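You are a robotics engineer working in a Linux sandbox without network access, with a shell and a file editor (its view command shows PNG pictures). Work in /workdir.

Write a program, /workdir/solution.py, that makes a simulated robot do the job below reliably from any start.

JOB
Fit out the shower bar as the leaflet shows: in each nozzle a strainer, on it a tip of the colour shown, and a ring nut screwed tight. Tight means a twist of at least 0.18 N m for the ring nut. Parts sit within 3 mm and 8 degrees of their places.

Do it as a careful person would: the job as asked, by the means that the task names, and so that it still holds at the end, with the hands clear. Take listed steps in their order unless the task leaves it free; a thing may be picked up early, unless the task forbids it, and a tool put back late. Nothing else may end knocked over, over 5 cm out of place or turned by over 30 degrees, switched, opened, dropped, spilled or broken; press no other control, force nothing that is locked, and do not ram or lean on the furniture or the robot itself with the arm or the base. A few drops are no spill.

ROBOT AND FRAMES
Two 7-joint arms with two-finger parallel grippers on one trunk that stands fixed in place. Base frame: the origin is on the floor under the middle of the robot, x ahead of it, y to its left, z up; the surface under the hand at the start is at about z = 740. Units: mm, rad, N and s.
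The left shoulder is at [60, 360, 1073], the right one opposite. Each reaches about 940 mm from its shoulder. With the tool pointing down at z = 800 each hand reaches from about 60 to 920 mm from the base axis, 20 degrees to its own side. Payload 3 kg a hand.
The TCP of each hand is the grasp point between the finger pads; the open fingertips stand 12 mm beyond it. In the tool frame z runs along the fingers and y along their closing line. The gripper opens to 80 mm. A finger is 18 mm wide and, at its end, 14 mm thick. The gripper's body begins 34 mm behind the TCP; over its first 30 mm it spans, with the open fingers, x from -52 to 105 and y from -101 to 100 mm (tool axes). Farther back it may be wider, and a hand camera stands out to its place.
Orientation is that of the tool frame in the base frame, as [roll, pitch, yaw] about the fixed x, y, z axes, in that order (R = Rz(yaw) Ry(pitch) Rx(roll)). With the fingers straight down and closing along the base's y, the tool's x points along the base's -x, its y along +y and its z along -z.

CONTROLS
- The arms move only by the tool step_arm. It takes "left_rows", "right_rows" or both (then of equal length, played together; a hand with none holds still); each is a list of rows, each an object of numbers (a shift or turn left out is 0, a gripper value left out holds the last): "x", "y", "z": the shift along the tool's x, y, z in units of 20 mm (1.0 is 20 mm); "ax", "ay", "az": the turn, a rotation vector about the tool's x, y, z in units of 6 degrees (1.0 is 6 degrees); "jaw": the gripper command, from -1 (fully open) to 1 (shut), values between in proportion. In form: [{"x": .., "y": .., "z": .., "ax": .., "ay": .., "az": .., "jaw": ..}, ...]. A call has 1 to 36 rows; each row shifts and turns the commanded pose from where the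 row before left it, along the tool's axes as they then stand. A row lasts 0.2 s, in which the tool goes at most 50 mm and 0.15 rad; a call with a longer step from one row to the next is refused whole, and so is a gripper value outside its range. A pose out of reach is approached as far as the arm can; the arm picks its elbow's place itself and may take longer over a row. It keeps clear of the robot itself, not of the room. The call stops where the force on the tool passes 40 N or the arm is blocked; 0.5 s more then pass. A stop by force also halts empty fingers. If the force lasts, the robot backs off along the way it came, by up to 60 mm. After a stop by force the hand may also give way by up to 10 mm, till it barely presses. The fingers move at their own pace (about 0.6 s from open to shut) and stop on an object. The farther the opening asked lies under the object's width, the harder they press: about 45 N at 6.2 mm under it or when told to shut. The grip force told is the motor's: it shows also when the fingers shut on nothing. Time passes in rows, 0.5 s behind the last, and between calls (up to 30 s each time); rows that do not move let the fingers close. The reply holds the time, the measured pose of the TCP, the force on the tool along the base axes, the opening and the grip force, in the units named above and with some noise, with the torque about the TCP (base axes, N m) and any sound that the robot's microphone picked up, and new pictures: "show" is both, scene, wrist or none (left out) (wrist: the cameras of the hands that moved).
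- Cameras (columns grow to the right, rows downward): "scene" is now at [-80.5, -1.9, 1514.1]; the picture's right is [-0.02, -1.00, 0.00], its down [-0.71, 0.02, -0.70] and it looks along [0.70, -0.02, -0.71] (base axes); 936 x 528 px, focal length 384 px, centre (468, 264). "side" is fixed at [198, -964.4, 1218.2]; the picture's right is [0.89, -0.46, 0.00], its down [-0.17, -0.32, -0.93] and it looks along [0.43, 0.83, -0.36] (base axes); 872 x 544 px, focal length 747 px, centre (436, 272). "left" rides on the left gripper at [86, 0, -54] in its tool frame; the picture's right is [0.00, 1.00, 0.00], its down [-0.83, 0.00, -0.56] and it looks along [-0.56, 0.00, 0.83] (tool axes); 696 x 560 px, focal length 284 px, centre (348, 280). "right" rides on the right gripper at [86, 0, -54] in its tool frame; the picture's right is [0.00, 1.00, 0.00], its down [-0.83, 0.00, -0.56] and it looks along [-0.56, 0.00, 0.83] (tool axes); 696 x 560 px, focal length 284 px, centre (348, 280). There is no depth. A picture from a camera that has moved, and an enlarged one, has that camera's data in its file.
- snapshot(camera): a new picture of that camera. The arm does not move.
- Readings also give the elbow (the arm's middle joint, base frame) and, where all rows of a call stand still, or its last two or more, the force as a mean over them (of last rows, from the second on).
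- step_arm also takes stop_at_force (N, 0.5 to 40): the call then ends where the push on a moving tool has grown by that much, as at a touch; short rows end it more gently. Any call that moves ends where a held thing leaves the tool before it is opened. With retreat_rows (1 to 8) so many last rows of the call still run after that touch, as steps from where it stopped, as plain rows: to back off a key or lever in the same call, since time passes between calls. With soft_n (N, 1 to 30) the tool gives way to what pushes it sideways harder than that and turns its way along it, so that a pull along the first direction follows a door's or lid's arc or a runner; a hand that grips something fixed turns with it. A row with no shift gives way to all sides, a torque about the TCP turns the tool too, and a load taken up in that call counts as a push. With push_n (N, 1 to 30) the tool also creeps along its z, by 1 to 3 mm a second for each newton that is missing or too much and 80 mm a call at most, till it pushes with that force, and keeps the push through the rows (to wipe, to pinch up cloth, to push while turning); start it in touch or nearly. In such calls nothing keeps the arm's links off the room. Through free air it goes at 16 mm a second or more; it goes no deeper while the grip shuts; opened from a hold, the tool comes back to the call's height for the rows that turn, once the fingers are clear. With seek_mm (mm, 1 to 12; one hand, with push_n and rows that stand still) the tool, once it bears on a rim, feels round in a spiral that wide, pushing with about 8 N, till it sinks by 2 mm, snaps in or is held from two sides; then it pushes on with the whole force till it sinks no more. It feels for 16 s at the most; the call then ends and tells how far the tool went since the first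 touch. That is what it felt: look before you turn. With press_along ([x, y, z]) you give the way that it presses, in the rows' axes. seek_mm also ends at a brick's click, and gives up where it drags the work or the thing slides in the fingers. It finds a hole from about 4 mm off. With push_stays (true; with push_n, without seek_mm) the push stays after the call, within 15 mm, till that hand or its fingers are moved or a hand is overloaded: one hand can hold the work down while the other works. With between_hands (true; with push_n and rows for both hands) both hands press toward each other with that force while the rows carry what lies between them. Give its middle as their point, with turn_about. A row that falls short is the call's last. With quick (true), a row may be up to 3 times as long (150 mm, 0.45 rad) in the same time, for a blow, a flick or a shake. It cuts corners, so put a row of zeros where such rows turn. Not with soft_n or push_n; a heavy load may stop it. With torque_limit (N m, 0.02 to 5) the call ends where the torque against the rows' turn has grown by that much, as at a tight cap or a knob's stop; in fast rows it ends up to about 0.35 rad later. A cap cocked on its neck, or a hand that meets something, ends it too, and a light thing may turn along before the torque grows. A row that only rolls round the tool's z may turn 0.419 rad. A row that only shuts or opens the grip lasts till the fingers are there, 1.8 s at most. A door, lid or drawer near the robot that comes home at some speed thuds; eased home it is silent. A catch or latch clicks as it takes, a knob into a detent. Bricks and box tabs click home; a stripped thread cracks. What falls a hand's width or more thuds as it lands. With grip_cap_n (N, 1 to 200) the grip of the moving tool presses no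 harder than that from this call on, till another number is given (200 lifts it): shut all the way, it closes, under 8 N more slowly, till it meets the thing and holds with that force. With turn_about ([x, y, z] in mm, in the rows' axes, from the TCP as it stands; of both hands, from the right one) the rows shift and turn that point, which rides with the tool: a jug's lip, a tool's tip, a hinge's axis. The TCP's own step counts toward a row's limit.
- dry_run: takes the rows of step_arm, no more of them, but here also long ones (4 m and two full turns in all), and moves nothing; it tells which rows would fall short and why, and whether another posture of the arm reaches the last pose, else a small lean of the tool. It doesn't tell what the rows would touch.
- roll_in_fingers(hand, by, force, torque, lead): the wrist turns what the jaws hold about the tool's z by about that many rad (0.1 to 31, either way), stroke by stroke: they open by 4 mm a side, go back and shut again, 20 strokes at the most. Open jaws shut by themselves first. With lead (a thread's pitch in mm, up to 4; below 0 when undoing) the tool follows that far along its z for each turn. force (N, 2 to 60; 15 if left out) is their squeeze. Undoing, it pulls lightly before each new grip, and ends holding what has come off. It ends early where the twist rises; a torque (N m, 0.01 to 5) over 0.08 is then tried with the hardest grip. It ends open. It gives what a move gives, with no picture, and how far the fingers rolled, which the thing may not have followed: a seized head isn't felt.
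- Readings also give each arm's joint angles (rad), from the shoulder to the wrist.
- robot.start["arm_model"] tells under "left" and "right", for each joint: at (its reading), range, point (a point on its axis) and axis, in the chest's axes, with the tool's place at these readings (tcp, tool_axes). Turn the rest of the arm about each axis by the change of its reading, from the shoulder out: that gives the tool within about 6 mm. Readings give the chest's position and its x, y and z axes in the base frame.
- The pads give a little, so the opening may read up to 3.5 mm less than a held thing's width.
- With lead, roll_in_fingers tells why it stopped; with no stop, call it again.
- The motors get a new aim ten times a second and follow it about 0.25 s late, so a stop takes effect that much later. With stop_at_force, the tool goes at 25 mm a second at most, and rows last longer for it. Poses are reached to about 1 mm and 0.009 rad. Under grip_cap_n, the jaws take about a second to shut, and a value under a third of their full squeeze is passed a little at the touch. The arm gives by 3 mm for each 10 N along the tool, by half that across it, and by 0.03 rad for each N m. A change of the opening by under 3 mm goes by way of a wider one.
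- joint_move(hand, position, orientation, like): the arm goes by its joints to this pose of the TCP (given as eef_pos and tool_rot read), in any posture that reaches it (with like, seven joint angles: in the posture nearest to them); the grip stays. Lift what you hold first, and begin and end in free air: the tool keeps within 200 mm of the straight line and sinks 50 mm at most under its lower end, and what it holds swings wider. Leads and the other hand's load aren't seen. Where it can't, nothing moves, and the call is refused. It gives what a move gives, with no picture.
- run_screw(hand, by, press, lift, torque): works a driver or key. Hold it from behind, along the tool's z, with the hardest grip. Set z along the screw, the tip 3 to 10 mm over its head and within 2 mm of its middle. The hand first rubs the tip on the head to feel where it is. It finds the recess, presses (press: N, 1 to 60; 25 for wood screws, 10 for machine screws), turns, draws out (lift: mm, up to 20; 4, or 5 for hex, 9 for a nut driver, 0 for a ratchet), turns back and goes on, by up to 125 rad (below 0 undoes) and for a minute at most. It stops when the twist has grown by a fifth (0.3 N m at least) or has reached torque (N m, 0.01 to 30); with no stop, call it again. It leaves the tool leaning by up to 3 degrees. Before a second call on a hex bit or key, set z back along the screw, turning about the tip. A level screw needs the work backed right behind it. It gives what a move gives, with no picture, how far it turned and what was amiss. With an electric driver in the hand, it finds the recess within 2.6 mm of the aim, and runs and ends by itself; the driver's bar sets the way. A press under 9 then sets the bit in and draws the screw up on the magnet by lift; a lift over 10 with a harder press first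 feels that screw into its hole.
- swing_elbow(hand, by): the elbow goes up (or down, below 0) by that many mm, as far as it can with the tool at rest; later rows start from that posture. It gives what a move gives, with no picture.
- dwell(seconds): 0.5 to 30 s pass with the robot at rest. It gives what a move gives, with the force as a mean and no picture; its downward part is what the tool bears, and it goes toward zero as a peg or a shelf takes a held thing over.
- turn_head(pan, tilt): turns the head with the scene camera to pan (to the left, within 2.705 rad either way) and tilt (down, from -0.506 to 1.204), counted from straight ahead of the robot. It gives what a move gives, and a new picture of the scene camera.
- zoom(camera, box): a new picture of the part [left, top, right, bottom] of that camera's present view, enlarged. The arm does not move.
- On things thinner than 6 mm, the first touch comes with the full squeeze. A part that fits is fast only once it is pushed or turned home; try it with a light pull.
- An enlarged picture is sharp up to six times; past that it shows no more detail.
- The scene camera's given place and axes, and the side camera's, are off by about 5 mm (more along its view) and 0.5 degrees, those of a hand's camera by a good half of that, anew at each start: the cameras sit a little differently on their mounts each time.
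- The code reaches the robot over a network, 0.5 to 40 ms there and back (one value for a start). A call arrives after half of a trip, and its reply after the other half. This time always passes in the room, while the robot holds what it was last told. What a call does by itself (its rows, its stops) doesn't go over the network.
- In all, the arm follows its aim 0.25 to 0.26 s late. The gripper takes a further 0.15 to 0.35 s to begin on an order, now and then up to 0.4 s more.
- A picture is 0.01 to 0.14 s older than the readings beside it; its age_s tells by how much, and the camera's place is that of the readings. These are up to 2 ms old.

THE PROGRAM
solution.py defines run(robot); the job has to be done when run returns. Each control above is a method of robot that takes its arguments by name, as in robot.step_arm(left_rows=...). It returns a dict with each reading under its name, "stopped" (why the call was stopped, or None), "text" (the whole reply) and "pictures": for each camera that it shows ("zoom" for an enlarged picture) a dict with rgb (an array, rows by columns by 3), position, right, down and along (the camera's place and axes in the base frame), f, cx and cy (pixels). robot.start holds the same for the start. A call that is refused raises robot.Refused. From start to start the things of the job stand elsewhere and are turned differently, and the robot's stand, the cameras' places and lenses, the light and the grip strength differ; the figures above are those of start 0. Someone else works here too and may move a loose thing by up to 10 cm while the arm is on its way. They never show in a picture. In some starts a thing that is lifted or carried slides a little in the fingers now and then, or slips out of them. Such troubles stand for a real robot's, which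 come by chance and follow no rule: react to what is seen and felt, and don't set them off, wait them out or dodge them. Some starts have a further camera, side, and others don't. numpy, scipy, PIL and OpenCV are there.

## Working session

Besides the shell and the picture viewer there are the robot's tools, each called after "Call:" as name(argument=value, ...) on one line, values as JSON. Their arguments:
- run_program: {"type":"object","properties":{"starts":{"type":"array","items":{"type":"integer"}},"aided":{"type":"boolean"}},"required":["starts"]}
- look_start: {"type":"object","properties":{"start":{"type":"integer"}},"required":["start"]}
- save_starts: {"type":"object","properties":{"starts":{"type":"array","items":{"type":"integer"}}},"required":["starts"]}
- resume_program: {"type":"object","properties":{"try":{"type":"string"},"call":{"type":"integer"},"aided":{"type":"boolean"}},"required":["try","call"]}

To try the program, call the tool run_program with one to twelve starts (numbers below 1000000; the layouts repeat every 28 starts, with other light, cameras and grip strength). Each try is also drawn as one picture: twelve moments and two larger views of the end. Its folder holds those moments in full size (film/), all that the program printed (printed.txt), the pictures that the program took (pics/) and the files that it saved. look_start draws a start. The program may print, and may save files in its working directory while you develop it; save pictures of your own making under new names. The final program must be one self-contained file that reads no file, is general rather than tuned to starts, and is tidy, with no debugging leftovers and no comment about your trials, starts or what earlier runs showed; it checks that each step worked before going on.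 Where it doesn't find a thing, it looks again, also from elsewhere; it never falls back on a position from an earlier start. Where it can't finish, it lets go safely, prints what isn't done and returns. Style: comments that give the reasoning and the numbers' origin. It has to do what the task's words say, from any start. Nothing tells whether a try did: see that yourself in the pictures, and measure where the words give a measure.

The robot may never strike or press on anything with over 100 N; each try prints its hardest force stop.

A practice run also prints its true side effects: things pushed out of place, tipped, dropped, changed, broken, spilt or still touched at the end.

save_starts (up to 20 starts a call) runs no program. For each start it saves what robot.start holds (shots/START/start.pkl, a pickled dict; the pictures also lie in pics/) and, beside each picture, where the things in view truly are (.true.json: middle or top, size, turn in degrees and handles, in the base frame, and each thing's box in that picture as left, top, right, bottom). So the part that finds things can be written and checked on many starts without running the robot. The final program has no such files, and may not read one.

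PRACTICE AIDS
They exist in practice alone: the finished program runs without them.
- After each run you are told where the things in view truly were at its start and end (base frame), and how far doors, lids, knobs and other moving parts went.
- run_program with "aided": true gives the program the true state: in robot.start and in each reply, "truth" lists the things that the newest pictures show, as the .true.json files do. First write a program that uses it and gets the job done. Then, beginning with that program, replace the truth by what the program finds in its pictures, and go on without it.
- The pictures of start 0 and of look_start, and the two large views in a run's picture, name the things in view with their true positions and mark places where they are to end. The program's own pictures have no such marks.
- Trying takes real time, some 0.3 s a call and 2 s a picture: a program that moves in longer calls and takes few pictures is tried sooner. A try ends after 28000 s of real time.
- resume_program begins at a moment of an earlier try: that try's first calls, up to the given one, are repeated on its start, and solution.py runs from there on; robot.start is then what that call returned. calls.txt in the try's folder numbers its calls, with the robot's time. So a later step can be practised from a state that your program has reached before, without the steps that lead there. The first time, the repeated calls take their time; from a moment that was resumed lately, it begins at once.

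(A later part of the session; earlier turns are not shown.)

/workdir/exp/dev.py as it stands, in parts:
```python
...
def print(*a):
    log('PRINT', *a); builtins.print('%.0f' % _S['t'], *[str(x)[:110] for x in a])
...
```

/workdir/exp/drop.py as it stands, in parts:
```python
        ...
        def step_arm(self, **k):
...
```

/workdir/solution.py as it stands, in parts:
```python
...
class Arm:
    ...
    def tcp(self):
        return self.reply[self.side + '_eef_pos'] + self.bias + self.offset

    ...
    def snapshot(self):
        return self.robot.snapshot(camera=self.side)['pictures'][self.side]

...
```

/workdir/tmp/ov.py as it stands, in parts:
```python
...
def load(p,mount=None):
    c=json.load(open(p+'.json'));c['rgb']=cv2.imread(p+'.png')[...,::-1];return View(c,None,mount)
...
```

```bash
cd /workdir && grep -E "TWISTS|BREAK" runs/019_start*/log.txt | cut -c1-420; cat exp/torq.py; grep -E "BREAK" runs/017_start*/log.txt | cut -c1-200 | head -40
```

```text
runs/019_start1/log.txt: 270.6   TWISTS g 22.7 [0.06 0.03 0.22 0.45 0.5  0.5 ]
runs/019_start1/log.txt: 381.6   TWISTS g 22.9 [0.27 0.32 0.29 0.25 0.26 0.19 0.18 0.08 0.2  0.52 0.52 0.44]
runs/019_start1/log.txt: 398.1  BREAK 1 free after 6 deg 2:0.22 6:-0.02 8:0.02 11:0.03
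runs/019_start1/log.txt: 414.1  BREAK 3 free after 2 deg 0:0.15 0:0.11 2:0.04 5:0.03 7:0.05 10:0.06
runs/019_start33/log.txt: 286.1   TWISTS g 27.2 [0.14 0.27 0.37 0.29 0.38 0.36]
runs/019_start33/log.txt: 390.1   TWISTS g 26.8 [0.11 0.18 0.17 0.2  0.39 0.42 0.38]
runs/019_start33/log.txt: 410.6  BREAK 1 free after 15 deg 2:0.23 5:0.14 7:0.13 10:0.06 13:0.08 15:0.05 18:0.02 21:0.01
runs/019_start33/log.txt: 428.6  BREAK 3 free after 15 deg 2:0.35 5:0.28 8:0.12 10:0.10 13:0.09 15:0.07 18:0.01 21:0.04
runs/019_start58/log.txt: 368.4   TWISTS g 33.3 [0.24 0.18 0.22 0.42 0.42 0.42]
runs/019_start58/log.txt: 470.8   TWISTS g 32.7 [0.15 0.17 0.27 0.37 0.41 0.45]
runs/019_start58/log.txt: 497.6  BREAK 1 free after 16 deg 0:0.22 1:0.09 1:0.11 1:0.07 1:0.23 3:0.23 5:0.29 8:0.19 10:0.11 13:0.08 16:0.05 18:0.06 21:0.04
runs/019_start58/log.txt: 520.7  BREAK 3 free after 20 deg 0:0.27 2:0.22 5:0.18 7:0.14 10:0.13 13:0.04 15:0.06 18:0.09 20:-0.00 23:0.06 26:0.02
runs/019_start62/log.txt: 406.4   TWISTS g 29.3 [0.22 0.18 0.24 0.26 0.01 0.04 0.06 0.06 0.06 0.17 0.12 0.2  0.34 0.32 0.37 0.49]
runs/019_start62/log.txt: 524.5   TWISTS g 29.0 [ 0.22  0.02  0.02  0.07  0.06  0.07  0.06 -0.12  0.09  0.16  0.07  0.15  0.31  0.44  0.39  0.42]
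runs/019_start62/log.txt: 552.1  BREAK 1 free after 13 deg 0:0.25 0:0.11 0:0.23 3:0.30 5:0.22 8:0.16 11:0.12 13:0.06 16:0.06 18:0.04
runs/019_start62/log.txt: 585.4  BREAK 3 free after 13 deg 0:0.26 1:0.25 1:0.17 1:0.10 3:0.34 6:0.23 8:0.21 11:0.17 13:0.05 16:-0.07 18:0.05


# measure how tight each nut is at the end, by undoing it (practice only)
def _torq_hook(job):
    back = job.stand_back
    def back2():
        log('ALLDONE', job.left_to_do(), job.twists)
        out = []
        for i in sorted(job.twists):
            arm, start, stroke = job.planner.strokes(i)
            pose = Pose(start.tcp, start.yaw - stroke, start.lean)
            job.crew.travel(arm, pose.shifted(35 * UP), opening=SCREW_OPENING)
            arm.snapshot()
            arm.follow([pose], 6, stop_at_force=8); arm.settle(pose); arm.grip(0, 200)
            def yaw(): return min((x for x in arm.reply['truth'] if x['name'] == 'ring nut'), key=lambda x: length(x['centre'] - arm.tcp))['yaw']
            y0, seq = yaw(), []
            for k in range(36):
                arm.twist(0.045, pace=0.015); seq.append((wrap((yaw() - y0) * DEG) / DEG, -arm.moment[2]))
                if len(seq) > 3 and seq[-1][0] > 8 and max(m for _, m in seq[-3:]) < 0.08: break
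            free = next((a for k, (a, m) in enumerate(seq) if max(m for _, m in seq[k:]) < 0.08), np.nan)
            log('BREAK', i, 'free after %.0f deg' % free, ' '.join('%.0f:%.2f' % x for x in seq)); out.append('%.0f' % free)
            arm.grip(SCREW_OPENING); arm.slide(40 * UP, 10)
        print('degrees to free', *out, 'twists', *['%.2f' % job.twists[i] for i in sorted(job.twists)])
        back()
    job.stand_back = back2
HOOKS.append(_torq_hook)
runs/017_start31/log.txt:1281.4  BREAK 0 [-0.23 -0.16 -0.21 -0.18 -0.09 -0.37 -0.28 -0.22 -0.32 -0.38 -0.33 -0.28 -0.27 -0.14 -0.29 -0.28] turned 0.140
runs/017_start31/log.txt:1309.0  BREAK 1 [-0.04  0.01  0.08  0.15  0.15  0.03  0.27 -0.17  0.16 -0.17  0.23 -0.07 -0.04  0.14 -0.04 -0.04] turned 0.136
runs/017_start31/log.txt:1330.3  BREAK 2 [-0.03 -0.22 -0.08 -0.25 -0.19 -0.13 -0.17 -0.13 -0.05 -0.02  0.13  0.03 -0.01 -0.14 -0.05  0.08] turned 0.138
runs/017_start31/log.txt:1354.4  BREAK 3 [-0.18 -0.1  -0.17 -0.18 -0.12 -0.05 -0.21 -0.26 -0.21 -0.08 -0.19 -0.08 -0.14 -0.08 -0.14 -0.08] turned 0.139
runs/017_start31/log.txt:1376.0  BREAK 4 [ 0.28  0.01  0.15  0.01 -0.03  0.06 -0.06 -0.15 -0.18 -0.18  0.1  -0.14  0.08 -0.09 -0.14 -0.05] turned 0.138
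runs/017_start32/log.txt:1191.7  BREAK 0 [-0.31 -0.19 -0.13 -0.22 -0.15 -0.1  -0.1  -0.19 -0.19 -0.12 -0.09 -0.01 -0.12 -0.06 -0.1  -0.08] turned 0.143
runs/017_start32/log.txt:1212.5  BREAK 1 [-0.11 -0.35 -0.05 -0.36 -0.03 -0.14 -0.29 -0.23 -0.09 -0.26 -0.04 -0.08 -0.19 -0.18 -0.13 -0.12] turned 0.140
runs/017_start32/log.txt:1232.7  BREAK 2 [ 0.05 -0.02 -0.01 -0.08 -0.04  0.   -0.15  0.02 -0.01 -0.09  0.03  0.02 -0.09  0.01  0.02 -0.04] turned 0.139
runs/017_start32/log.txt:1262.5  BREAK 3 [ 0.14  0.08  0.04  0.02 -0.07 -0.24  0.03  0.13  0.1   0.24 -0.12 -0.09  0.01 -0.03 -0.07 -0.05] turned 0.138
runs/017_start32/log.txt:1283.5  BREAK 4 [ 0.3  -0.1  -0.01  0.05  0.17  0.16  0.06 -0.06  0.13  0.03  0.22  0.06  0.12  0.1   0.19  0.1 ] turned 0.141
runs/017_start34/log.txt:1143.5  BREAK 0 [0.05 0.21 0.24 0.36 0.15 0.   0.08 0.31 0.07 0.22 0.33 0.16 0.1  0.16 0.15 0.18] turned 0.138
runs/017_start34/log.txt:1166.9  BREAK 1 [ 0.16  0.12 -0.12  0.05  0.12 -0.01 -0.02  0.17  0.01  0.12  0.   -0.04 -0.02 -0.03  0.16  0.09] turned 0.143
runs/017_start35/log.txt:1518.5  BREAK 0 [-0.2  -0.21 -0.24 -0.23 -0.22 -0.24 -0.2  -0.22 -0.26 -0.25 -0.21 -0.23 -0.25 -0.2  -0.19 -0.21] turned 0.144
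runs/017_start35/log.txt:1539.4  BREAK 1 [-0.12 -0.2  -0.28 -0.27 -0.29 -0.42 -0.41 -0.26 -0.5  -0.55 -0.5  -0.41 -0.33 -0.37 -0.48 -0.36] turned 0.135
runs/017_start35/log.txt:1559.6  BREAK 2 [-0.08 -0.2  -0.1  -0.13 -0.12 -0.32 -0.24 -0.34 -0.33 -0.32 -0.36 -0.43 -0.43 -0.34 -0.1  -0.3 ] turned 0.134
runs/017_start35/log.txt:1589.0  BREAK 3 [ 0.06 -0.09  0.11 -0.08  0.07  0.11  0.06  0.04  0.07  0.13  0.07  0.04  0.05  0.07  0.1   0.08] turned 0.145
runs/017_start35/log.txt:1609.9  BREAK 4 [-0.09 -0.33 -0.26 -0.23 -0.04 -0.21 -0.12 -0.12 -0.12 -0.24 -0.21 -0.14 -0.15 -0.13 -0.14 -0.14] turned 0.141
runs/017_start39/log.txt:1190.9  BREAK 0 [-0.22  0.08 -0.19 -0.01  0.04 -0.04 -0.12 -0.03  0.02 -0.14 -0.09 -0.05 -0.03 -0.02 -0.02  0.03] turned 0.144
runs/017_start39/log.txt:1212.0  BREAK 1 [-0.14 -0.34 -0.3  -0.42 -0.4  -0.31 -0.34 -0.29 -0.23 -0.22 -0.32 -0.31 -0.34 -0.3  -0.27 -0.3 ] turned 0.140
runs/017_start39/log.txt:1233.1  BREAK 2 [-0.11 -0.04 -0.04 -0.13 -0.09 -0.07 -0.03 -0.04  0.   -0.12 -0.17 -0.07 -0.09 -0.08 -0.14 -0.03] turned 0.138
runs/017_start39/log.txt:1260.6  BREAK 3 [ 0.05 -0.17  0.13  0.13  0.01  0.    0.02 -0.02  0.07  0.01  0.11 -0.01  0.06  0.07 -0.01  0.08] turned 0.137
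runs/017_start39/log.txt:1283.0  BREAK 4 [-0.17 -0.25 -0.2  -0.22 -0.21 -0.3  -0.24 -0.01 -0.02 -0.04 -0.03 -0.05 -0.04 -0.03 -0.04 -0.01] turned 0.141
runs/017_start40/log.txt:1322.3  BREAK 0 [-0.01 -0.05 -0.28 -0.06 -0.22 -0.06  0.02 -0.12 -0.07  0.03  0.05  0.05  0.07  0.02  0.05  0.04] turned 0.139
runs/017_start40/log.txt:1343.7  BREAK 1 [-0.38 -0.33 -0.35 -0.37 -0.37 -0.22 -0.34 -0.27 -0.26 -0.27 -0.26 -0.33 -0.22 -0.26 -0.27 -0.2 ] turned 0.136
runs/017_start40/log.txt:1367.0  BREAK 2 [-0.3  -0.35 -0.29 -0.44 -0.25 -0.42 -0.11 -0.26 -0.34 -0.09 -0.16 -0.26 -0.29 -0.22 -0.22 -0.21] turned 0.143
runs/017_start40/log.txt:1400.4  BREAK 3 [ 0.1  -0.13 -0.24 -0.11 -0.2  -0.05 -0.15 -0.14 -0.14 -0.2  -0.08 -0.14 -0.14 -0.14  0.01  0.01] turned 0.134
runs/017_start40/log.txt:1424.6  BREAK 4 [-0.22 -0.19 -0.23 -0.21 -0.26 -0.03 -0.03 -0.01 -0.03 -0.04 -0.03 -0.22 -0.01 -0.03 -0.07 -0.03] turned 0.141
runs/017_start41/log.txt:1295.9  BREAK 0 [-0.02 -0.18 -0.1   0.01 -0.12 -0.11  0.05 -0.1  -0.05 -0.02 -0.01 -0.03 -0.01  0.02  0.06  0.  ] turned 0.143
runs/017_start41/log.txt:1316.0  BREAK 1 [-0.04 -0.22 -0.16 -0.08 -0.16 -0.21 -0.1  -0.12 -0.17 -0.19 -0.15 -0.09 -0.11 -0.17 -0.1  -0.06] turned 0.141
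runs/017_start41/log.txt:1337.3  BREAK 2 [-0.24 -0.01 -0.24 -0.05 -0.24 -0.02  0.   -0.08  0.01 -0.11 -0.11  0.05  0.01  0.02 -0.04  0.  ] turned 0.149
runs/017_start41/log.txt:1356.9  BREAK 3 [-0.1  -0.13 -0.13 -0.17 -0.11 -0.07 -0.13  0.05 -0.05 -0.05  0.08  0.01 -0.05  0.05 -0.01 -0.01] turned 0.145
runs/017_start41/log.txt:1378.0  BREAK 4 [ 0.1   0.03  0.06  0.    0.12  0.18  0.14  0.16  0.16  0.15  0.17  0.13 -0.11  0.19  0.07 -0.07] turned 0.138
```

```bash
cd /workdir && cat exp/dev.py; cat src/30_arm.py
```

```text
# ======== development harness (not part of the solution) ========
import builtins, sys, time, traceback, pickle
np.set_printoptions(precision=2, suppress=True, linewidth=220)
_LOG = open('log.txt', 'w'); _S = dict(t=0.0, n=0, truth=None, depth=0, job=None, calls=0)
def log(*a):
    builtins.print('%6.1f' % _S['t'], ' ' * _S['depth'], *a, file=_LOG, flush=True)
def print(*a):
    log('PRINT', *a); builtins.print('%.0f' % _S['t'], *[str(x)[:110] for x in a])
def _p(p): return 'None' if p is None else '%s y%.0f l%.0f' % (p.tcp.round(1), p.yaw / DEG, p.lean / DEG)
def _part(p): return '%s %s t%.1f' % (p.colour, p.foot.round(1), p.tilt / DEG)
def _desc(a):
    if isinstance(a, Move): return 'Move(%.1f %s %s pick %s op %s put %s noz %s)' % (a.cost, a.arm and a.arm.side, _part(a.part), _p(a.pick), a.opening, _p(a.put), a.nozzle)
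    if isinstance(a, Part): return _part(a)
    if isinstance(a, Pose): return _p(a)
    if isinstance(a, Arm): return a.side
    return str(a)[:40]
def _trace(cls, name):
    f = getattr(cls, name)
    def g(self, *a, **k):
        log(name, *[_desc(x) for x in a]); _S['depth'] += 1
        try: return f(self, *a, **k)
        finally: _S['depth'] -= 1
    setattr(cls, name, g)
for _n in ('search', 'examine', 'fetch', 'put_down', 'screw', 'free_hands', 'let_go', 'stand_back'): _trace(Job, _n)
_fit = Job.fit
def _fit2(self, move):
    log('fit'); _S['depth'] += 1
    try: return _fit(self, move)
    finally: _S['depth'] -= 1
Job.fit = _fit2
_note = Arm.note
def _note2(self, reply):
    _note(self, reply); _S['t'] = max(_S['t'], reply['t']); _S['truth'] = reply.get('truth', _S['truth'])
Arm.note = _note2
_play = Arm.play
def _play2(self, frames, opening=None, **k):
    r = _play(self, frames, opening, **k)
    extra = [l[:100] for l in self.reply['text'].split('\n') if any(w in l for w in ('sound', 'heard', 'thud', 'click', 'crack'))]
    if r or extra or 'torque_limit' in k or k.get('stop_at_force', 9) in (2.5, 4.0, 8.0) or opening == 0:
        log('play', len(frames), k, _p(self.pose), 'err', (self.tcp - frames[-1][0]).round(1), 'w', self.opening, 'g', self.reply[self.side + '_grip_force'], 'F', self.force, 'M', self.moment, (r or '')[:85], *extra)
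    return r
Arm.play = _play2
_route = Crew.route
def _route2(s, arm, goal, **k):
    try: return _route(s, arm, goal, **k)
    finally:
        e = np.array(arm.reply[arm.side + '_elbow']) - arm.shoulder; w = arm.tcp - 207 * arm.axes[:, 2]
        log('route', arm.side[0], _p(goal), 'err', (arm.tcp - goal.tcp).round(1), 'q', np.array(arm.reply[arm.side + '_joint angles']).round(1), 'elb %.0f' % (e @ heading(arm.azimuth(w) + math.pi / 2)), 'wall %.0f' % (arm.wall_y - arm.reply[arm.side + '_elbow'][1]))
Crew.route = _route2
_re = Arm.raise_elbow
def _re2(a):
    r, t, p = a.reply, a.reply['t'], a.tcp; out = _re(a)
    if a.side == 'left' and a.wall_y - r['left_elbow'][1] < 150: log('NEAR route l wall %.0f' % (a.wall_y - r['left_elbow'][1]))
    if a.reply is not r: log('swing', a.side, '%.1fs' % (a.reply['t'] - t), np.array(r[a.side + '_elbow']), np.array(a.reply[a.side + '_elbow']), 'tcp', (a.tcp - p).round(1), a.reply['stopped'])
    return out
Arm.raise_elbow = _re2
_ut = Arm.untwist
def _ut2(a):
    r = a.reply; _ut(a)
    log('untwist', a.side, '%.1fs' % (a.reply['t'] - r['t']), np.array(r[a.side + '_joint angles']), np.array(a.reply[a.side + '_joint angles']), np.array(a.reply[a.side + '_eef_pos']) - r[a.side + '_eef_pos'], a.reply['stopped'])
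Arm.untwist = _ut2
def _nut(a):
    near = [x for x in a.reply.get('truth') or [] if x['name'] == 'ring nut' and length(x['centre'] - a.tcp) < 40]
    return '%.0f' % near[0]['yaw'] if near else '?'
_tw = Arm.twist
def _tw2(a, angle, **k):
    r = _tw(a, angle, **k)
    if k.get('pace') == 0.012: _S.setdefault('tw', []).append('%s:%.2f' % (_nut(a), a.moment[2]))
    return r
Arm.twist = _tw2
_gr = Arm.grip
def _gr2(a, *x):
    if _S.get('tw'): log('TWISTS', 'g', a.reply[a.side + '_grip_force'], *_S.pop('tw'))
    n0 = _nut(a); _gr(a, *x)
    if n0 != '?' and a.tcp[2] > 815: log('NUTYAW', x, n0, '>', _nut(a), 'hand %.0f' % (a.pose.yaw / DEG))
Arm.grip = _gr2
_cal = Crew.calibrate
def _cal2(s, arm):
    q, m = _cal(s, arm); log('cal', arm.side, q[:3], q[3:6] / DEG, q[6:9], round(q[9] / DEG, 2), 'n', len(m) // 2, 'med', np.median(abs(m)).round(3), 'max', abs(m).max().round(2), 'off', arm.offset, 'bias', arm.bias)
Crew.calibrate = _cal2
_gb = Crew.get_bearings
def _gb2(s):
    _gb(s); log('bar', s.bench.bar, 'leaflet', s.bench.leaflet, 'holder', s.bench.holder)
Crew.get_bearings = _gb2
_upd = Bench.update
def _upd2(s, view):
    old = list(s.loose); _upd(s, view)
    new, gone = [p for p in s.loose if p not in old], [p for p in old if p not in s.loose]
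    if new or gone: log('update +', *['%s%s/%.0f' % (p.colour, p.foot[:2].round(), p.doubt) for p in new], '-', *['%s%s' % (p.colour, p.foot[:2].round()) for p in gone])
Bench.update = _upd2
_fp = fit_part
_VIEWS = []
def fit_part(views, guess, slack, roam, frame=np.eye(3), pivot=None, above=-1.0):
    part, support = _fp(views, guess, slack, roam, frame, pivot, above)
    who = sys._getframe(1).f_code.co_name
    if who in ('calibrate', '<genexpr>') : return part, support
    _S['n'] += 1; t = ''
    if _S['truth']:
        near = [x for x in _S['truth'] if x['name'] == {STRAINER: 'nozzle strainer', TIP: 'nozzle tip', NUT: 'ring nut'}.get(part.shape)]
        if near:
            x = min(near, key=lambda x: length(x['centre'] - part.middle)); t = 'truth %s t%s' % ((x['centre'] - part.middle).round(1), x['tilt'])
    log('#%d' % _S['n'], who, _part(part), 'd', (part.foot - guess.foot), 's %.2f' % support, t)
    v = views[0]; img = np.clip(v.rgb[..., ::-1] * 1.3, 0, 255).astype(np.uint8).copy()
    for uv in v.camera.project(find_marks(v, part, .3, 0, above).points):
        cv2.circle(img, tuple(np.round((uv - .5) * 8).astype(int).tolist()), 9, (255, 0, 255), -1, cv2.LINE_AA, 3)
    cv2.putText(img, '#%d %s %.2f' % (_S['n'], who, support), (8, 28), 0, .9, (255, 255, 255), 2)
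    cv2.imwrite('f%03d.jpg' % _S['n'], img, [1, 80])
    _VIEWS.append(dict(n=_S['n'], who=who, guess=(guess.colour, guess.foot, guess.axis), fit=(part.foot, part.axis), support=support, slack=slack, roam=roam, frame=frame, pivot=pivot, above=above,
                       cams=[(v.camera.origin, v.camera.axes, v.camera.f, v.camera.centre) for v in views], hand=(v.hand_tcp, v.hand_axes)))
    return part, support
_ap = any_pose
def any_pose(views, patches, colour):
    part, support = _ap(views, patches, colour); log('any_pose', _part(part), part.axis, 's %.2f' % support); return part, support
def run(robot):
    t0 = time.time()
    try:
        job = _S['job'] = Job(robot)
        for hook in HOOKS: hook(job)
        job.run()
    except Exception:
        log(traceback.format_exc()); raise
    finally:
        pickle.dump(_VIEWS, open('fits.pkl', 'wb')); log('real', round(time.time() - t0), 'cpu', round(time.process_time()))
HOOKS = []


# ---------------------------------------------------------------------------------------------
# The arms
# ---------------------------------------------------------------------------------------------

CAMERA_PLACE = np.array([86.0, 0.0, -54.0])


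def swept(outline, y0, y1, spacing=2.0):
    """Points on a line through (x, z) corners of the tool frame, swept from y0 to y1."""
    line = np.concatenate([np.linspace(a, b, math.ceil(math.dist(a, b) / spacing) + 1)
                           for a, b in zip(outline, outline[1:])])
    return np.array([(x, y, z) for y in np.linspace(y0, y1, math.ceil(abs(y1 - y0) / (2.5 * spacing)) + 1)
                     for x, z in line])


# The hand's underside, from the robot's description, pictures of its profile and touches on the bar.
HAND_BODY = np.concatenate([
    swept([(-27, -105), (-19, -60), (-17.5, -37), (-15, -34.5), (15, -34.5), (17.5, -37), (19, -60), (27, -105)], -101, 101),
    swept([(-52, -84), (-52, -45), (-20, -45)], -18, 18),                                       # plug
    swept([(28, -87), (77, -66)], -6, 6),                                                       # stalk
    swept([(73, -63), (95, -50), (110, -71), (90, -86)], -14, 14),                              # camera
    swept([(-46, -250), (-46, -110), (46, -110), (46, -250)], -96, 96, 12)])                    # wrist


def fingers(opening, spacing=2.0, margin=0.0):
    """Each finger in three steps: 18 x 14 mm at its end, and cranked outwards above the pad."""
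    steps = ((9.0, 14, 12, -8), (9.5, 19, -8, -15), (10.5, 25, -15, -35))     # half width, thickness, from z, to z
    return [swept([(-x - margin, z1), (-x - margin, z0 + margin), (x + margin, z0 + margin), (x + margin, z1)],
                  side * (opening / 2 - margin), side * (opening / 2 + y + margin), spacing)
            for x, y, z0, z1 in steps for side in (-1, 1)]


@cache
def hand_skin(opening):
    return np.concatenate([HAND_BODY] + fingers(opening))


def clearance(pose, skin, blocks):
    """The gap between the hand and the nearest block, as far as it is under 16 mm."""
    points, gap = pose.carry(skin), 16.0
    for block in blocks:
        # Every 29th point is enough to tell a block that is far off.
        if block.clearance(points[::29]) < gap + 30:
            near = points if block.slope else points[points[:, 2] < block.top + block.dome + max(gap, 0)]
            gap = min(gap, block.clearance(near)) if len(near) else gap
    return gap


@dataclass
class Pose:
    tcp: np.ndarray
    yaw: float = 0.0
    lean: float = 0.0

    @property
    def axes(self):
        return tool_axes(self.yaw, self.lean)

    def shifted(self, shift):
        return Pose(self.tcp + shift, self.yaw, self.lean)

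    def carry(self, points):
        """From the tool frame to the base frame."""
        return self.tcp + points @ self.axes.T

    def steps_to(self, other, pace):
        """Poses on the straight way to the other, `pace` mm and 0.13 rad apart at most."""
        shift, yaw, lean = other.tcp - self.tcp, other.yaw - self.yaw, other.lean - self.lean
        count = max(1, math.ceil(max(length(shift) / pace, math.hypot(yaw, lean) / 0.13)))
        return [Pose(self.tcp + s * shift, self.yaw + s * yaw, self.lean + s * lean)
                for s in np.arange(1, count + 1) / count]


class Arm:
    """One arm with its gripper and its camera."""

    def __init__(self, robot, side):
        self.robot, self.side = robot, side
        self.sign = 1 if side == 'left' else -1
        self.shoulder = np.array([60.0, 360.0 * self.sign, 1073.0])
        self.mount = np.zeros(6)         # how the camera really sits, see Crew.calibrate
        self.offset = np.zeros(3)        # from this arm's figures to the frame both arms share
        self.wood = np.zeros(3)
        self.wall_y = 520.0              # as near as it can be, till the bar tells where it is
        picture = robot.start['pictures'][side]
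        told = self.told_camera(picture)
        # The pose readings and the camera's told place differ by a steady mm or two.
        self.bias = np.zeros(3)
        self.note(robot.start)
        self.bias = told.origin - self.tcp - self.axes @ CAMERA_PLACE
        self.lens = Camera(CAMERA_PLACE, self.axes.T @ told.axes, told.f, told.centre)
        self.size = np.array(picture['rgb'].shape[1::-1])
        self.forget_aim()

    # --- readings ---

    def note(self, reply):
        self.reply = reply
        self.axes = Rotation.from_euler('xyz', reply[self.side + '_tool_rot']).as_matrix()
        self.opening = reply[self.side + '_gripper_width']
        self.force = np.array(reply[self.side + '_wrist_force'])
        self.moment = np.array(reply[self.side + '_moment'])

    @property
    def tcp(self):
        return self.reply[self.side + '_eef_pos'] + self.bias + self.offset

    @property
    def pose(self):
        yaw = wrap(math.atan2(-self.axes[0, 1], self.axes[1, 1]), self.middle_yaw(self.tcp))
        return Pose(self.tcp, yaw, math.atan2(self.axes[:, 2] @ heading(yaw), -self.axes[2, 2]))

    def forget_aim(self):
        """Rows count from the commanded pose. After a stop that is the measured one."""
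        self.aim_tcp, self.aim_axes = self.tcp - self.offset, self.axes

    # --- reach ---

    def azimuth(self, point):
        return math.atan2(point[1] - self.shoulder[1], point[0] - self.shoulder[0])

    def middle_yaw(self, point):
        """The last joint turns 164 degrees each way from here, by the arm model's ranges."""
        return self.azimuth(point) - self.sign * 45 * DEG

    def posture(self, pose):
        """The arm at this pose with its elbow on top: the places of elbow and wrist from the shoulder,
        the sine of the wrist's downward bend, and the last joint's angle from its middle.

        By the arm model the upper arm is 327 mm long and the forearm 393, with its axis 12 degrees
        steeper. From the wrist a crank goes 88 mm on to the tool's axis, 207 mm over the TCP.
        """
        axes = pose.axes
        span = pose.tcp - 207 * axes[:, 2] - self.shoulder
        crank = unit(unit(span * LEVEL) @ axes[:, :2])
        for _ in range(3):               # crank and forearm set each other's direction
            wrist = span - 88 * axes[:, :2] @ crank
            ahead, reach = unit(wrist * LEVEL), length(wrist)
            pitch = (math.asin(wrist[2] / reach) - 12 * DEG
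                     - math.acos(min(1.0, (393 ** 2 - 327 ** 2 + reach ** 2) / (2 * 393 * reach))))
            bend = axes[:, 2] @ (math.sin(pitch) * ahead - math.cos(pitch) * UP)
            if bend < 0:
                break
            crank = unit(0.2 * crank + (math.cos(pitch) * ahead + math.sin(pitch) * UP) @ axes[:, :2])
        elbow = wrist - 393 * (math.cos(pitch + 12 * DEG) * ahead + math.sin(pitch + 12 * DEG) * UP)
        roll = wrap(-math.atan2(crank[1], -crank[0]), pose.yaw - self.azimuth(pose.tcp)) + self.sign * 45 * DEG
        return elbow, wrist, bend, roll

    def spare_reach(self, pose):
        """How far the pose is from the arm's limits, in mm or what counts as such. A wrist that is
        nearly straight makes the elbow swing wide; the elbow's housing stands out by 90 mm."""
        elbow, wrist, bend, roll = self.posture(pose)
        return min(719 - length(wrist), length(wrist) - 280, 200 * (bend - 0.1), (164 - abs(roll) / DEG) / 1.6,
                   self.wall_y - self.shoulder[1] - elbow[1] - 130)

    # --- moving ---

    def rows(self, frames):
        """Rows that take the commanded pose through these (tcp, axes)."""
        rows, tcp, axes = [], self.aim_tcp + self.offset, self.aim_axes
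        for next_tcp, next_axes in frames:
            step = np.append(axes.T @ (next_tcp - tcp) / 20, rotvec(axes.T @ next_axes) / (6 * DEG))
            rows.append(dict(zip(('x', 'y', 'z', 'ax', 'ay', 'az'), np.round(step, 5).tolist())))
            tcp, axes = next_tcp, next_axes
        return rows

    def play(self, frames, opening=None, **options):
        """Run through the frames, a row each. Returns why the robot stopped, or None."""
        for first in range(0, len(frames), 36):
            batch = frames[first:first + 36]
            rows = self.rows(batch)
            if opening is not None:
                rows[0]['jaw'] = 1 - opening / 40
            self.note(self.robot.step_arm(**{self.side + '_rows': rows}, **options))
            self.aim_tcp, self.aim_axes = batch[-1][0] - self.offset, batch[-1][1]
            if self.reply['stopped']:
                self.forget_aim()
                return self.reply['stopped']
        return None

    def follow(self, poses, pace=40.0, **options):
        """Straight legs through the poses. A row's rest at each keeps the arm from cutting the
        corner, and two at the end let it come to rest for a picture."""
        # Long turns and stops of the other arm shift the commanded pose unseen, while the measured
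        # one is off by a mm: halfway between the two is the best guess.
        self.aim_tcp = (self.aim_tcp + self.tcp - self.offset) / 2
        self.aim_axes = turn(rotvec(self.axes @ self.aim_axes.T) / 2) @ self.aim_axes
        steps = []
        for start, end in zip([self.pose] + poses, poses):
            if length(end.tcp - start.tcp) + 100 * length(rotvec(end.axes @ start.axes.T)) > 2:
                steps += start.steps_to(end, pace) + [end]
        frames, stop = [(step.tcp, step.axes) for step in steps + poses[-1:]], None
        while frames and not stop:       # in pieces, as the elbow may wander by 30 mm a row
            count = max(2, min(int(self.raise_elbow() / 30), 14))
            stop, frames = self.play(frames[:count], **options), frames[count:]
        return stop

    def slide(self, shift, pace, **options):
        """A straight move from the commanded pose, which keeps what settle has made up for."""
        count = max(1, math.ceil(length(shift) / pace))
        start = self.aim_tcp + self.offset
        return self.play([(start + shift * (k + 1) / count, self.aim_axes) for k in range(count)], **options)

    def settle(self, pose):
        """The arm comes to rest in steps of about 1 mm and 0.009 rad: go to the nearest."""
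        for _ in range(5):
            shift, spin = pose.tcp - self.tcp, rotvec(pose.axes @ self.axes.T)
            shift = np.where(abs(shift) > [0.55, 0.55, 1.2], np.round(shift), 0)
            spin = np.where(abs(spin) > 0.0065, spin, 0)
            if not (shift.any() or spin.any()) or length(shift) > 20 or length(spin) > 0.1:
                return
            if self.play([(self.aim_tcp + self.offset + shift, turn(spin) @ self.aim_axes)]):
                return

    def twist(self, angle, pace=0.14, sink=0.0, **options):
        """Turn about the vertical through the TCP (anticlockwise from above) and sink meanwhile."""
        count = max(1, math.ceil(abs(angle) / pace))
        tcp, axes = self.aim_tcp + self.offset, self.aim_axes
        return self.play([(tcp - s * sink * UP, turn(s * angle * UP) @ axes)
                          for s in np.arange(1, count + 1) / count], **options)

    def raise_elbow(self):
        """Left to itself the elbow wanders sideways, towards the wall or a joint's limit. Returns
        the room that it then has."""
        def room():
            return self.wall_y - self.reply[self.side + '_elbow'][1] - 100

        left = np.cross(UP, unit(self.posture(self.pose)[1] * LEVEL))
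        if not -100 < (self.reply[self.side + '_elbow'] - self.shoulder) @ left < np.clip(room() - 70, 25, 100):
            self.note(self.robot.swing_elbow(hand=self.side, by=200))
            self.forget_aim()
        return room()

    @property
    def shoulder_twist(self):
        return abs(self.reply[self.side + '_joint angles'][2])

    def untwist(self):
        """While the upper arm passes the vertical, the first and third joints may wind up against
        each other, and the first then soon meets its limit. With the upper arm upright they
        unwind without anything else moving much."""
        joints = list(self.reply[self.side + '_joint angles'])
        like = [joints[0] + joints[2], 0.0, 0.0] + joints[3:]
        self.note(self.robot.joint_move(hand=self.side, position=list(self.reply[self.side + '_eef_pos']),
                                        orientation=list(self.reply[self.side + '_tool_rot']), like=like))
        self.forget_aim()

    def grip(self, opening, squeeze=200):
        self.slide(np.zeros(3), 1, opening=opening, grip_cap_n=squeeze)

    # --- looking ---

    def told_camera(self, picture):
        axes = np.stack([picture['right'], picture['down'], picture['along']], 1)
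        return Camera(picture['position'] + self.offset, axes, float(picture['f']),
                      np.array([picture['cx'], picture['cy']], float))

    def camera_at(self, tcp, axes):
        lens = self.lens
        return Camera(tcp + axes @ lens.origin, axes @ lens.axes, lens.f, lens.centre).remounted(self.mount)

    def view(self, picture, opening):
        told = self.told_camera(picture)
        view = View(picture['rgb'], told.remounted(self.mount), self.wood)
        view.hand_axes = told.axes @ self.lens.axes.T
        view.hand_tcp = told.origin - view.hand_axes @ CAMERA_PLACE
        lumps = fingers(opening, 50, 2.0) + [swept([(-21, -44), (-21, -35), (21, -35), (21, -44)], -101, 101, 50)]
        view.hidden = view.cover([view.hand_tcp + lump @ view.hand_axes.T for lump in lumps])
        return view

    def snapshot(self):
        return self.robot.snapshot(camera=self.side)['pictures'][self.side]

    def zoom(self, point, radius):
        """An enlarged picture of all within `radius` of the point, six times at most."""
        camera = self.camera_at(self.tcp, self.axes)
        share = np.clip(2 * radius * camera.scale(point) / self.size[1], 1 / 6, 1)
        half = self.size * share / 2
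        middle = np.clip(camera.project(point), half, self.size - half)
        box = np.round(np.append(middle - half, middle + half)).astype(int).tolist()
        return self.robot.zoom(camera=self.side, box=box)['pictures']['zoom']

    def look(self, point=None, radius=None):
        return self.view(self.snapshot() if point is None else self.zoom(point, radius), self.opening)
```

```bash
cd /workdir && ls runs/020_start28 | grep -v '^f[0-9]' ; tail -30 runs/020_start28/printed.txt; sed -n 1,200p runs/020_start28/calls.txt | wc -l; wc -l runs/020_start28/calls.txt; grep -n "" runs/020_start28/calls.txt | awk -F'[ :]+' '{print}' | sed -n '150,156p' | cut -c1-200; grep -nE "^ *(19[5-9]|2[0-9][0-9]|30[0-9]|31[0-5])\." runs/020_start28/log.txt | cut -c1-230 | head -70
```

```text
calls.txt
film
film.png
fits.pkl
log.txt
pics
printed.txt
solution.py
442 Stopping: enough
496 degrees to free 8 12 twists 0.56 0.34
505 The shower bar is fitted out.
200
369 runs/020_start28/calls.txt
150:150 164.4 s zoom
151:151 165.8 s step_arm
152:152 168.5 s step_arm
153:153 168.5 s zoom
154:154 170.0 s step_arm
155:155 171.9 s step_arm
156:156 173.0 s step_arm
84: 202.3   play 39 {'stop_at_force': 8.0} [ 770.5 -140.2  825.1] y15 l0 err [-0.4 -0.7 -0.3] w 35.3 g 18.3 F [-0.8 -0.6 -0.1] M [ 0.    0.04 -0.01] stopped in row 3 (right hand): the force on the tool changed by as much as was as
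85: 202.3   let_go
86: 203.4    NUTYAW (49.3,) -16 > -16 hand 15
87: 204.7   #26 fit black [ 771.  -140.   802.3] t0.2 d [ 0.2   0.27 -0.46] s 0.42 truth [-1.  -0.   0.9] t0
88: 204.7  screw 1
89: 212.5   route r [ 770.6 -140.   855.7] y202 l0 err [0.5 0.4 1.9] q [-0.   0.9  0.5  1.3 -0.4  1.  -3. ] elb -59 wall 947
90: 214.7   play 8 {'stop_at_force': 8} [ 770.2 -139.   825.1] y203 l0 err [-0.4  1.   0.3] w 49.1 g 0.0 F [ 0.2 -0.3  0. ] M [ 0.02 -0.03  0.01] 
91: 218.7   play 1 {'grip_cap_n': 15} [ 770.7 -140.1  825.5] y202 l0 err [ 1.1 -0.1  0.7] w 35.9 g 13.4 F [-0.3 -2.1  0.5] M [-0.04  0.   -0.01] 
92: 218.7   NUTYAW (0, 15) -16 > -16 hand 202
93: 226.2   play 35 {'torque_limit': 0.14} [ 770.4 -140.2  824. ] y-78 l0 err [ 0.8 -0.2  0.7] w 35.9 g 13.1 F [ 0.2 -2.9 -0.5] M [ 0.07 -0.02 -0.05] 
94: 227.3   NUTYAW (47,) 64 > 64 hand -78
95: 239.6   play 1 {'grip_cap_n': 15} [ 770.9 -139.8  823.8] y202 l0 err [0.3 1.2 3.5] w 36.6 g 13.5 F [0.1 0.  0.7] M [-0.02 -0.01  0.01] 
96: 239.6   NUTYAW (0, 15) 64 > 64 hand 202
97: 247.1   play 35 {'torque_limit': 0.14} [ 770.1 -139.8  821.8] y-78 l0 err [-0.5  1.2  3.1] w 36.6 g 13.3 F [-4.7  3.4  0.5] M [ 0.12 -0.06  0.03] 
98: 248.8   NUTYAW (47,) 144 > 143 hand -78
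99: 260.8   play 1 {'grip_cap_n': 15} [ 770.6 -140.   821.7] y203 l-0 err [1. 1. 2.] w 35.2 g 12.8 F [ 1.3  2.9 -0.2] M [-0.05 -0.01  0.03] 
100: 260.8   NUTYAW (0, 15) 143 > 143 hand 203
101: 265.4   play 35 {'torque_limit': 0.14} [ 770.  -140.7  821. ] y48 l0 err [0.4 0.3 2.3] w 35.1 g 12.7 F [-1.   1.2  0.4] M [-0.06 -0.02  0.02] stopped in row 21 (right hand): the torque grew by the amount asked; the commanded 
102: 266.5   NUTYAW (47,) -12 > -12 hand 48
103: 270.1   play 1 {'grip_cap_n': 35} [ 770.4 -140.   821.1] y49 l0 err [-0.2  1.   0.2] w 35.1 g 31.1 F [ 0.3  2.8 -0.1] M [-0.03 -0.05  0.  ] 
104: 270.1   NUTYAW (0, 35) -12 > -12 hand 49
105: 273.4   TWISTS g 31.2 -13:0.06 -15:0.25 -16:0.68
106: 274.9   NUTYAW (47,) -16 > -16 hand 42
107: 283.4   play 1 {'grip_cap_n': 15} [ 770.8 -139.9  820.5] y202 l-0 err [-0.8  1.1 -0.4] w 36.3 g 13.2 F [0.4 0.1 0.4] M [-0.01  0.03  0.01] 
108: 283.4   NUTYAW (0, 15) -16 > -16 hand 202
109: 284.2   play 35 {'torque_limit': 0.14} [ 770.8 -139.9  820.7] y198 l0 err [-0.8  1.1 -0. ] w 35.4 g 11.8 F [0.8 1.1 0.2] M [ 0.03  0.01 -0.05] stopped in row 2 (right hand): the torque grew by the amount asked; the commanded 
110: 285.4   NUTYAW (47,) -13 > -13 hand 198
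111: 289.5   play 1 {'grip_cap_n': 35} [ 770.8 -139.9  821.1] y198 l-0 err [-0.8  0.1 -0.8] w 35.0 g 31.8 F [-0.5  0.  -1. ] M [0.03 0.   0.01] 
112: 289.5   NUTYAW (0, 35) -13 > -13 hand 198
113: 292.8   TWISTS g 31.4 -14:0.20 -16:0.25 -16:0.70
114: 294.2   NUTYAW (47,) -16 > -16 hand 192
115: 297.2   play 1 {'grip_cap_n': 15} [ 770.6 -140.   821.2] y202 l-0 err [-0.  -0.   0.3] w 35.9 g 13.0 F [ 0.5  0.1 -0.7] M [0.03 0.03 0.02] 
116: 297.2   NUTYAW (0, 15) -16 > -16 hand 202
117: 298.0   play 35 {'torque_limit': 0.14} [ 770.8 -139.9  821.4] y201 l-0 err [0.2 0.1 0.7] w 35.5 g 10.4 F [-0.5 -1.4 -0.1] M [ 0.04  0.03 -0.06] stopped in row 2 (right hand): the torque grew by the amount asked; the commanded
118: 299.1   NUTYAW (47,) -11 > -11 hand 201
119: 301.8   play 1 {'grip_cap_n': 35} [ 770.6 -140.   820.1] y201 l-0 err [-1.  -0.  -0.7] w 35.2 g 30.8 F [ 0.   0.6 -0.8] M [ 0.02 -0.01 -0.03] 
120: 301.8   NUTYAW (0, 35) -11 > -11 hand 201
121: 310.7   TWISTS g 32.7 -12:0.25 -14:0.24 -16:0.24 -16:0.64 -16:0.56 -16:0.71
122: 312.9   NUTYAW (47,) -16 > -16 hand 189
123: 314.2   #27 screw black [ 770.7 -140.   798.7] t0.2 d [ 0.11 -0.07 -0.03] s 0.50 truth [-0.7  0.   0.5] t0
124: 314.2  fetch Move(2.2 left black [ 503.  -113.2  740. ] t0.0 pick [ 503.  -113.2  762. ] y-45 l7 op 49 put [770.3   0.  825.8] y-30 l7 noz 3)
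```

```bash
cd /workdir && cat src/15_parts.py | sed -n 1,111p
```

```text
# ---------------------------------------------------------------------------------------------
# The things of the job. Sizes were measured in enlarged hand camera pictures from several sides.
# ---------------------------------------------------------------------------------------------

class Shape:
    """A turned part, given by (radius, height over its foot) pairs.

    section goes round the cut face, rings are the edges that show crisply, flanks are the walls
    whose outline shows (the pads hold it by the last), and lumps are the convex pieces that carry
    the part's colour.
    """

    CELL = 0.1

    def __init__(self, section, rings, flanks=(), lumps=()):
        self.rings, self.flanks, self.lumps = rings, flanks, lumps
        self.section = np.array(section, float)
        self.radius, self.height = self.section.max(0)
        # The cut face as a picture, mirrored about the axis and a shade thin, so that the
        # part's own skin does not count as hiding an edge.
        solid = np.zeros((600, 600), np.uint8)
        for side in (-1, 1):
            cv2.fillPoly(solid, [self._cells(self.section * [side, 1])], 1)
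        self._solid = cv2.erode(solid, np.ones((5, 5), np.uint8))

    def _cells(self, pairs):
        return np.clip(np.round(pairs / self.CELL) + [300, 100], 0, 599).astype(np.int32)

    def edges(self, eye, above):
        """Points and tangents of the edges seen from the eye, all in the part's own frame."""
        points, tangents = [], []
        for r, z in self.rings:
            a = np.linspace(0, 2 * math.pi, int(5 * r) + 8, endpoint=False)
            points.append(np.stack([r * np.cos(a), r * np.sin(a), np.full_like(a, z)], 1))
            tangents.append(np.stack([-np.sin(a), np.cos(a), 0 * a], 1))
        for (r0, z0), (r1, z1) in self.flanks:
            cosine = (r0 + (r1 - r0) / (z1 - z0) * (eye[2] - z0)) / (length(eye[:2]) + 1e-6)
            for side in (-1, 1) if abs(cosine) < 1 else ():
                out = heading(math.atan2(eye[1], eye[0]) + side * math.acos(cosine))
                line = np.linspace(r0 * out + z0 * UP, r1 * out + z1 * UP, int(z1 - z0))[1:-1]
                points.append(line)
                tangents.append(np.tile((r1 - r0) / (z1 - z0) * out + UP, (len(line), 1)))
        points, tangents = np.concatenate(points), np.concatenate(tangents)
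        rays = (eye - points) / np.linalg.norm(eye - points, axis=1, keepdims=True)
        walk = points[:, None] + rays[:, None] * np.geomspace(0.6, 45, 24)[:, None]
        cells = self._cells(np.stack([np.hypot(walk[..., 0], walk[..., 1]), walk[..., 2]], -1))
        seen = ~self._solid[cells[..., 1], cells[..., 0]].any(1) & (points[:, 2] >= above)
        return points[seen], tangents[seen]


NOZZLE = Shape(section=[(9.52, -9), (13, -9), (13, -1.1), (11.92, 0), (9.52, 0)],
               rings=[(9.52, 0), (11.92, 0)])
STRAINER = Shape(
    section=[(0, 0), (7, 0), (7.9, 1), (7.9, 23), (10.9, 23), (10.9, 30.8), (10.2, 31.4), (4.4, 31.4), (4.4, 35.4),
             (3.7, 36.3), (0, 36.3)],
    rings=[(7.7, 1.2), (10.9, 22.8), (10.85, 30.8), (3.7, 36.3)],
    flanks=[((7.9, 1), (7.9, 23)), ((10.9, 23), (10.9, 31))],
    lumps=[[(10.9, 23), (10.9, 31)], [(4.4, 31), (4.2, 36)]])
TIP = Shape(
    section=[(5, 0), (11, 0), (11, 4), (8, 4), (8, 18), (6.4, 22), (2.5, 22), (2.5, 6), (5, 6)],
    rings=[(5, 0), (11, 0), (11, 4), (6.4, 22), (2.5, 22)],
    flanks=[((8, 4), (8, 18))],
    lumps=[[(11, 0), (11, 4)], [(8, 4), (8, 18), (6.4, 22)]])
NUT = Shape(
    section=[(13.3, 0), (16.5, 0), (17.6, 1.5), (17.6, 24), (16.5, 25.6), (8.6, 25.6), (8.6, 22), (13.3, 22)],
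    rings=[(13.3, 0), (16.5, 0), (16.5, 25.6), (8.6, 25.6)],
    flanks=[((18.2, 1.5), (18.2, 24))],
    lumps=[[(16.5, 0), (18.2, 1.5), (18.2, 24), (16.5, 25.6)]])
SHAPE = {'green': STRAINER, 'red': TIP, 'yellow': TIP, 'blue': TIP, 'black': NUT}


@dataclass(eq=False)
class Part:
    colour: str
    foot: np.ndarray
    axis: np.ndarray                     # from the foot to the top
    doubt: float = 0.5                   # how far off the place may be, mm

    @property
    def shape(self):
        return SHAPE.get(self.colour, NOZZLE)

    @property
    def middle(self):
        return self.foot + self.axis * self.shape.height / 2

    @property
    def core(self):
        """Middle of what carries the colour: a strainer has it on its collar only."""
        return self.foot + self.axis * 28 if self.shape is STRAINER else self.middle

    @property
    def tilt(self):
        return math.acos(np.clip(self.axis[2], -1, 1))

    def hoops(self, pairs, n=24):
        """Points round the part at these (radius, height) pairs."""
        a = np.linspace(0, 2 * math.pi, n, endpoint=False)
        local = [np.stack([r * np.cos(a), r * np.sin(a), np.full(n, z)], 1) for r, z in pairs]
        return self.foot + np.concatenate(local) @ frame_along(self.axis).T

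    def moved(self, shift=0.0, rotation=np.eye(3), pivot=0.0):
        return Part(self.colour, pivot + shift + rotation @ (self.foot - pivot), rotation @ self.axis)

    def copy(self):
        return self.moved()

    def take_pose(self, other):
        self.foot, self.axis, self.doubt = other.foot, other.axis, other.doubt
```

```bash
cd /workdir && awk '$2>255 && $2<276' runs/020_start28/calls.txt; python3 - <<'E'
import json,glob
f=sorted(glob.glob('shots/0/*.true.json')+glob.glob('shots/0/pics/*.true.json'))[0]
d=json.load(open(f)); print(f); print(json.dumps(d)[:1500])
E
cat exp/e7.py | head -40; cat runs/020_start28/printed.txt
```

```text
199 255.5 s step_arm
200 258.4 s step_arm
201 259.1 s step_arm
202 260.8 s step_arm
203 265.4 s step_arm
204 266.5 s step_arm
205 267.2 s step_arm
206 267.9 s step_arm
207 268.6 s step_arm
208 270.1 s step_arm
209 271.2 s step_arm
210 272.3 s step_arm
211 273.4 s step_arm
212 274.9 s step_arm
shots/0/pics/000_left.true.json
{"time_s": 0.0, "things": [{"name": "nozzle strainer", "centre": [534.0, 267.0, 758.0], "size": [22.0, 22.0, 36.0], "yaw": 77.0, "tilt": 0, "foot_top_z": [740.0, 776.0], "box": [388, 177, 411, 203]}, {"name": "nozzle tip", "centre": [669.0, -251.0, 751.0], "size": [20.0, 20.0, 22.0], "yaw": 43.0, "tilt": 0, "foot_top_z": [740.0, 762.0], "box": [0, 274, 21, 294]}, {"name": "nozzle strainer", "centre": [805.0, 192.0, 758.0], "size": [22.0, 22.0, 36.0], "yaw": 105.0, "tilt": 0, "foot_top_z": [740.0, 776.0], "box": [326, 348, 340, 370]}, {"name": "nozzle tip", "centre": [822.0, -215.0, 751.0], "size": [20.0, 20.0, 22.0], "yaw": 76.0, "tilt": 0, "foot_top_z": [740.0, 762.0], "box": [78, 358, 88, 369]}, {"name": "nozzle strainer", "centre": [721.0, 179.0, 758.0], "size": [22.0, 22.0, 36.0], "yaw": 11.0, "tilt": 0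, "foot_top_z": [740.0, 776.0], "box": [314, 308, 330, 331]}, {"name": "nozzle tip", "centre": [561.0, -183.0, 751.0], "size": [20.0, 20.0, 22.0], "yaw": 93.0, "tilt": 0, "foot_top_z": [740.0, 762.0], "box": [0, 196, 19, 216]}, {"name": "nozzle strainer", "centre": [632.0, -23.0, 758.0], "size": [22.0, 22.0, 36.0], "yaw": -17.0, "tilt": 0, "foot_top_z": [740.0, 776.0], "box": [144, 254, 172, 279]}, {"name": "nozzle tip", "centre": [583.0, -389.0, 751.0], "size": [20.0, 20.0, 22.0], "yaw": -26.0, "tilt": 0, "foot_top_z": [740.0, 762.0]}, {"name": "nozzle strainer", "centre": [555.0, -9.0, 758.0], "size": [22.0, 22.0, 36.0], "yaw": -176.0, "tilt": 0, "foot_top_z": [740.0, 776


# twist against angle on one nozzle
LEAFLET[:] = [('green', (1,), 0), ('red', (1,), 1), ('black', (1,), 2)]
Job.left_to_do = lambda s: [] if 1 in s.tight else ['x']
Job.is_awkward = lambda s, p: False
def _curve_hook(job):
    back = job.stand_back
    def back2():
        arm, start, stroke = job.planner.strokes(1)
        pose = Pose(start.tcp, start.yaw - stroke / 3, start.lean)
        job.crew.travel(arm, pose.shifted(35 * UP), opening=SCREW_OPENING)
        arm.follow([pose], 6, stop_at_force=8); arm.settle(pose)
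        def nut():
            r = job.robot.snapshot(camera=arm.side)
            x = [x for x in r['truth'] if x['name'] == 'ring nut' and x['centre'][2] > 800]
            return x[0] if x else None
        def turn_of():
            x = nut(); return x and [x[k] for k in x if 'turn' in k or 'yaw' in k]
        log('NUT', nut())
        def read(n=3):
            m = []
            for _ in range(n):
                arm.note(job.robot.dwell(seconds=0.5)); m.append(arm.moment[2])
            return np.array(m)
        log('free', read(6)); log(arm.reply['text'][-600:])
        arm.grip(0, 200); log('grip', read(6), arm.reply[arm.side + '_grip_force'], turn_of())
        y0 = arm.pose.yaw
        for sign, n, step in ((-1, 22, 0.035), (1, 22, 0.05)):
            for k in range(n):
                s = arm.twist(sign * step, pace=0.012); m0 = arm.moment[2]; t = arm.reply['text']; m = read(2)
                log('CURVE', '%6.1f' % ((arm.pose.yaw - y0) / DEG), '%5.2f' % m0, m, turn_of(), s, 'CRACK' * ('crack' in t))
                if abs(m.mean()) > 0.95: break
        arm.grip(SCREW_OPENING); arm.slide(40 * UP, 10)
        back()
    job.stand_back = back2
HOOKS.append(_curve_hook)
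442 Stopping: enough
496 degrees to free 8 12 twists 0.56 0.34
505 The shower bar is fitted out.
```

```bash
cd /workdir && cat > exp/r1.py <<'E'
import numpy as np, math
def run(robot):
    L = open('log.txt', 'w')
    S = {}
    def note(r): S['r'] = r; return r
    def state():
        r = S['r']; tcp = np.array(r['right_eef_pos']); out = []
        for n in ('ring nut', 'nozzle tip', 'nozzle strainer'):
            x = [x for x in r['truth'] if x['name'] == n and np.linalg.norm(np.array(x['centre'][:2]) - tcp[:2]) < 20]
            out.append('%s' % ('%4.0f' % x[0]['yaw'] if x else '?'))
        return 'hand %6.1f' % math.degrees(r['right_tool_rot'][2]) + ' nut/tip/str ' + ' '.join(out) + ' M %5.2f' % r['right_moment'][2] + ' F %s' % r['right_wrist_force'] + ' w %s' % r['right_gripper_width'] + (' CRACK' if 'crack' in r['text'] else '') + (' CLICK' if 'click' in r['text'] else '') + ' ' + str(r['stopped'] or '')[:60]
    def log(*a): print(*a, file=L, flush=True)
    note(robot.snapshot(camera='right')); log([x for x in S['r']['truth'] if x['centre'][2] > 790]); log(state())
    note(robot.step_arm(right_rows=[{'jaw': 1}], grip_cap_n=200)); log('grip', state())
    def turn(deg, n, limit=9):
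        for k in range(n):
            rows = max(1, math.ceil(abs(deg) / 0.7))
            note(robot.step_arm(right_rows=[{'az': deg / 6 / rows}] * rows)); m = S['r']['right_moment'][2]
            note(robot.dwell(seconds=0.5)); log('%4.1f' % deg, '%5.2f' % m, state())
            if abs(m) > limit: break
    turn(1, 14, 0.85)
    turn(-1.5, 24)
    turn(1.5, 30, 0.85)
    note(robot.step_arm(right_rows=[{'az': -1}] * 25)); log('back', state())
    note(robot.step_arm(right_rows=[{'az': 1}] * 20)); log('forth', state())
    turn(1.5, 36, 0.85)
    note(robot.step_arm(right_rows=[{'jaw': -0.2}])); log('open', state())
E
cp exp/r1.py solution.py
```

```text
(no output)
```

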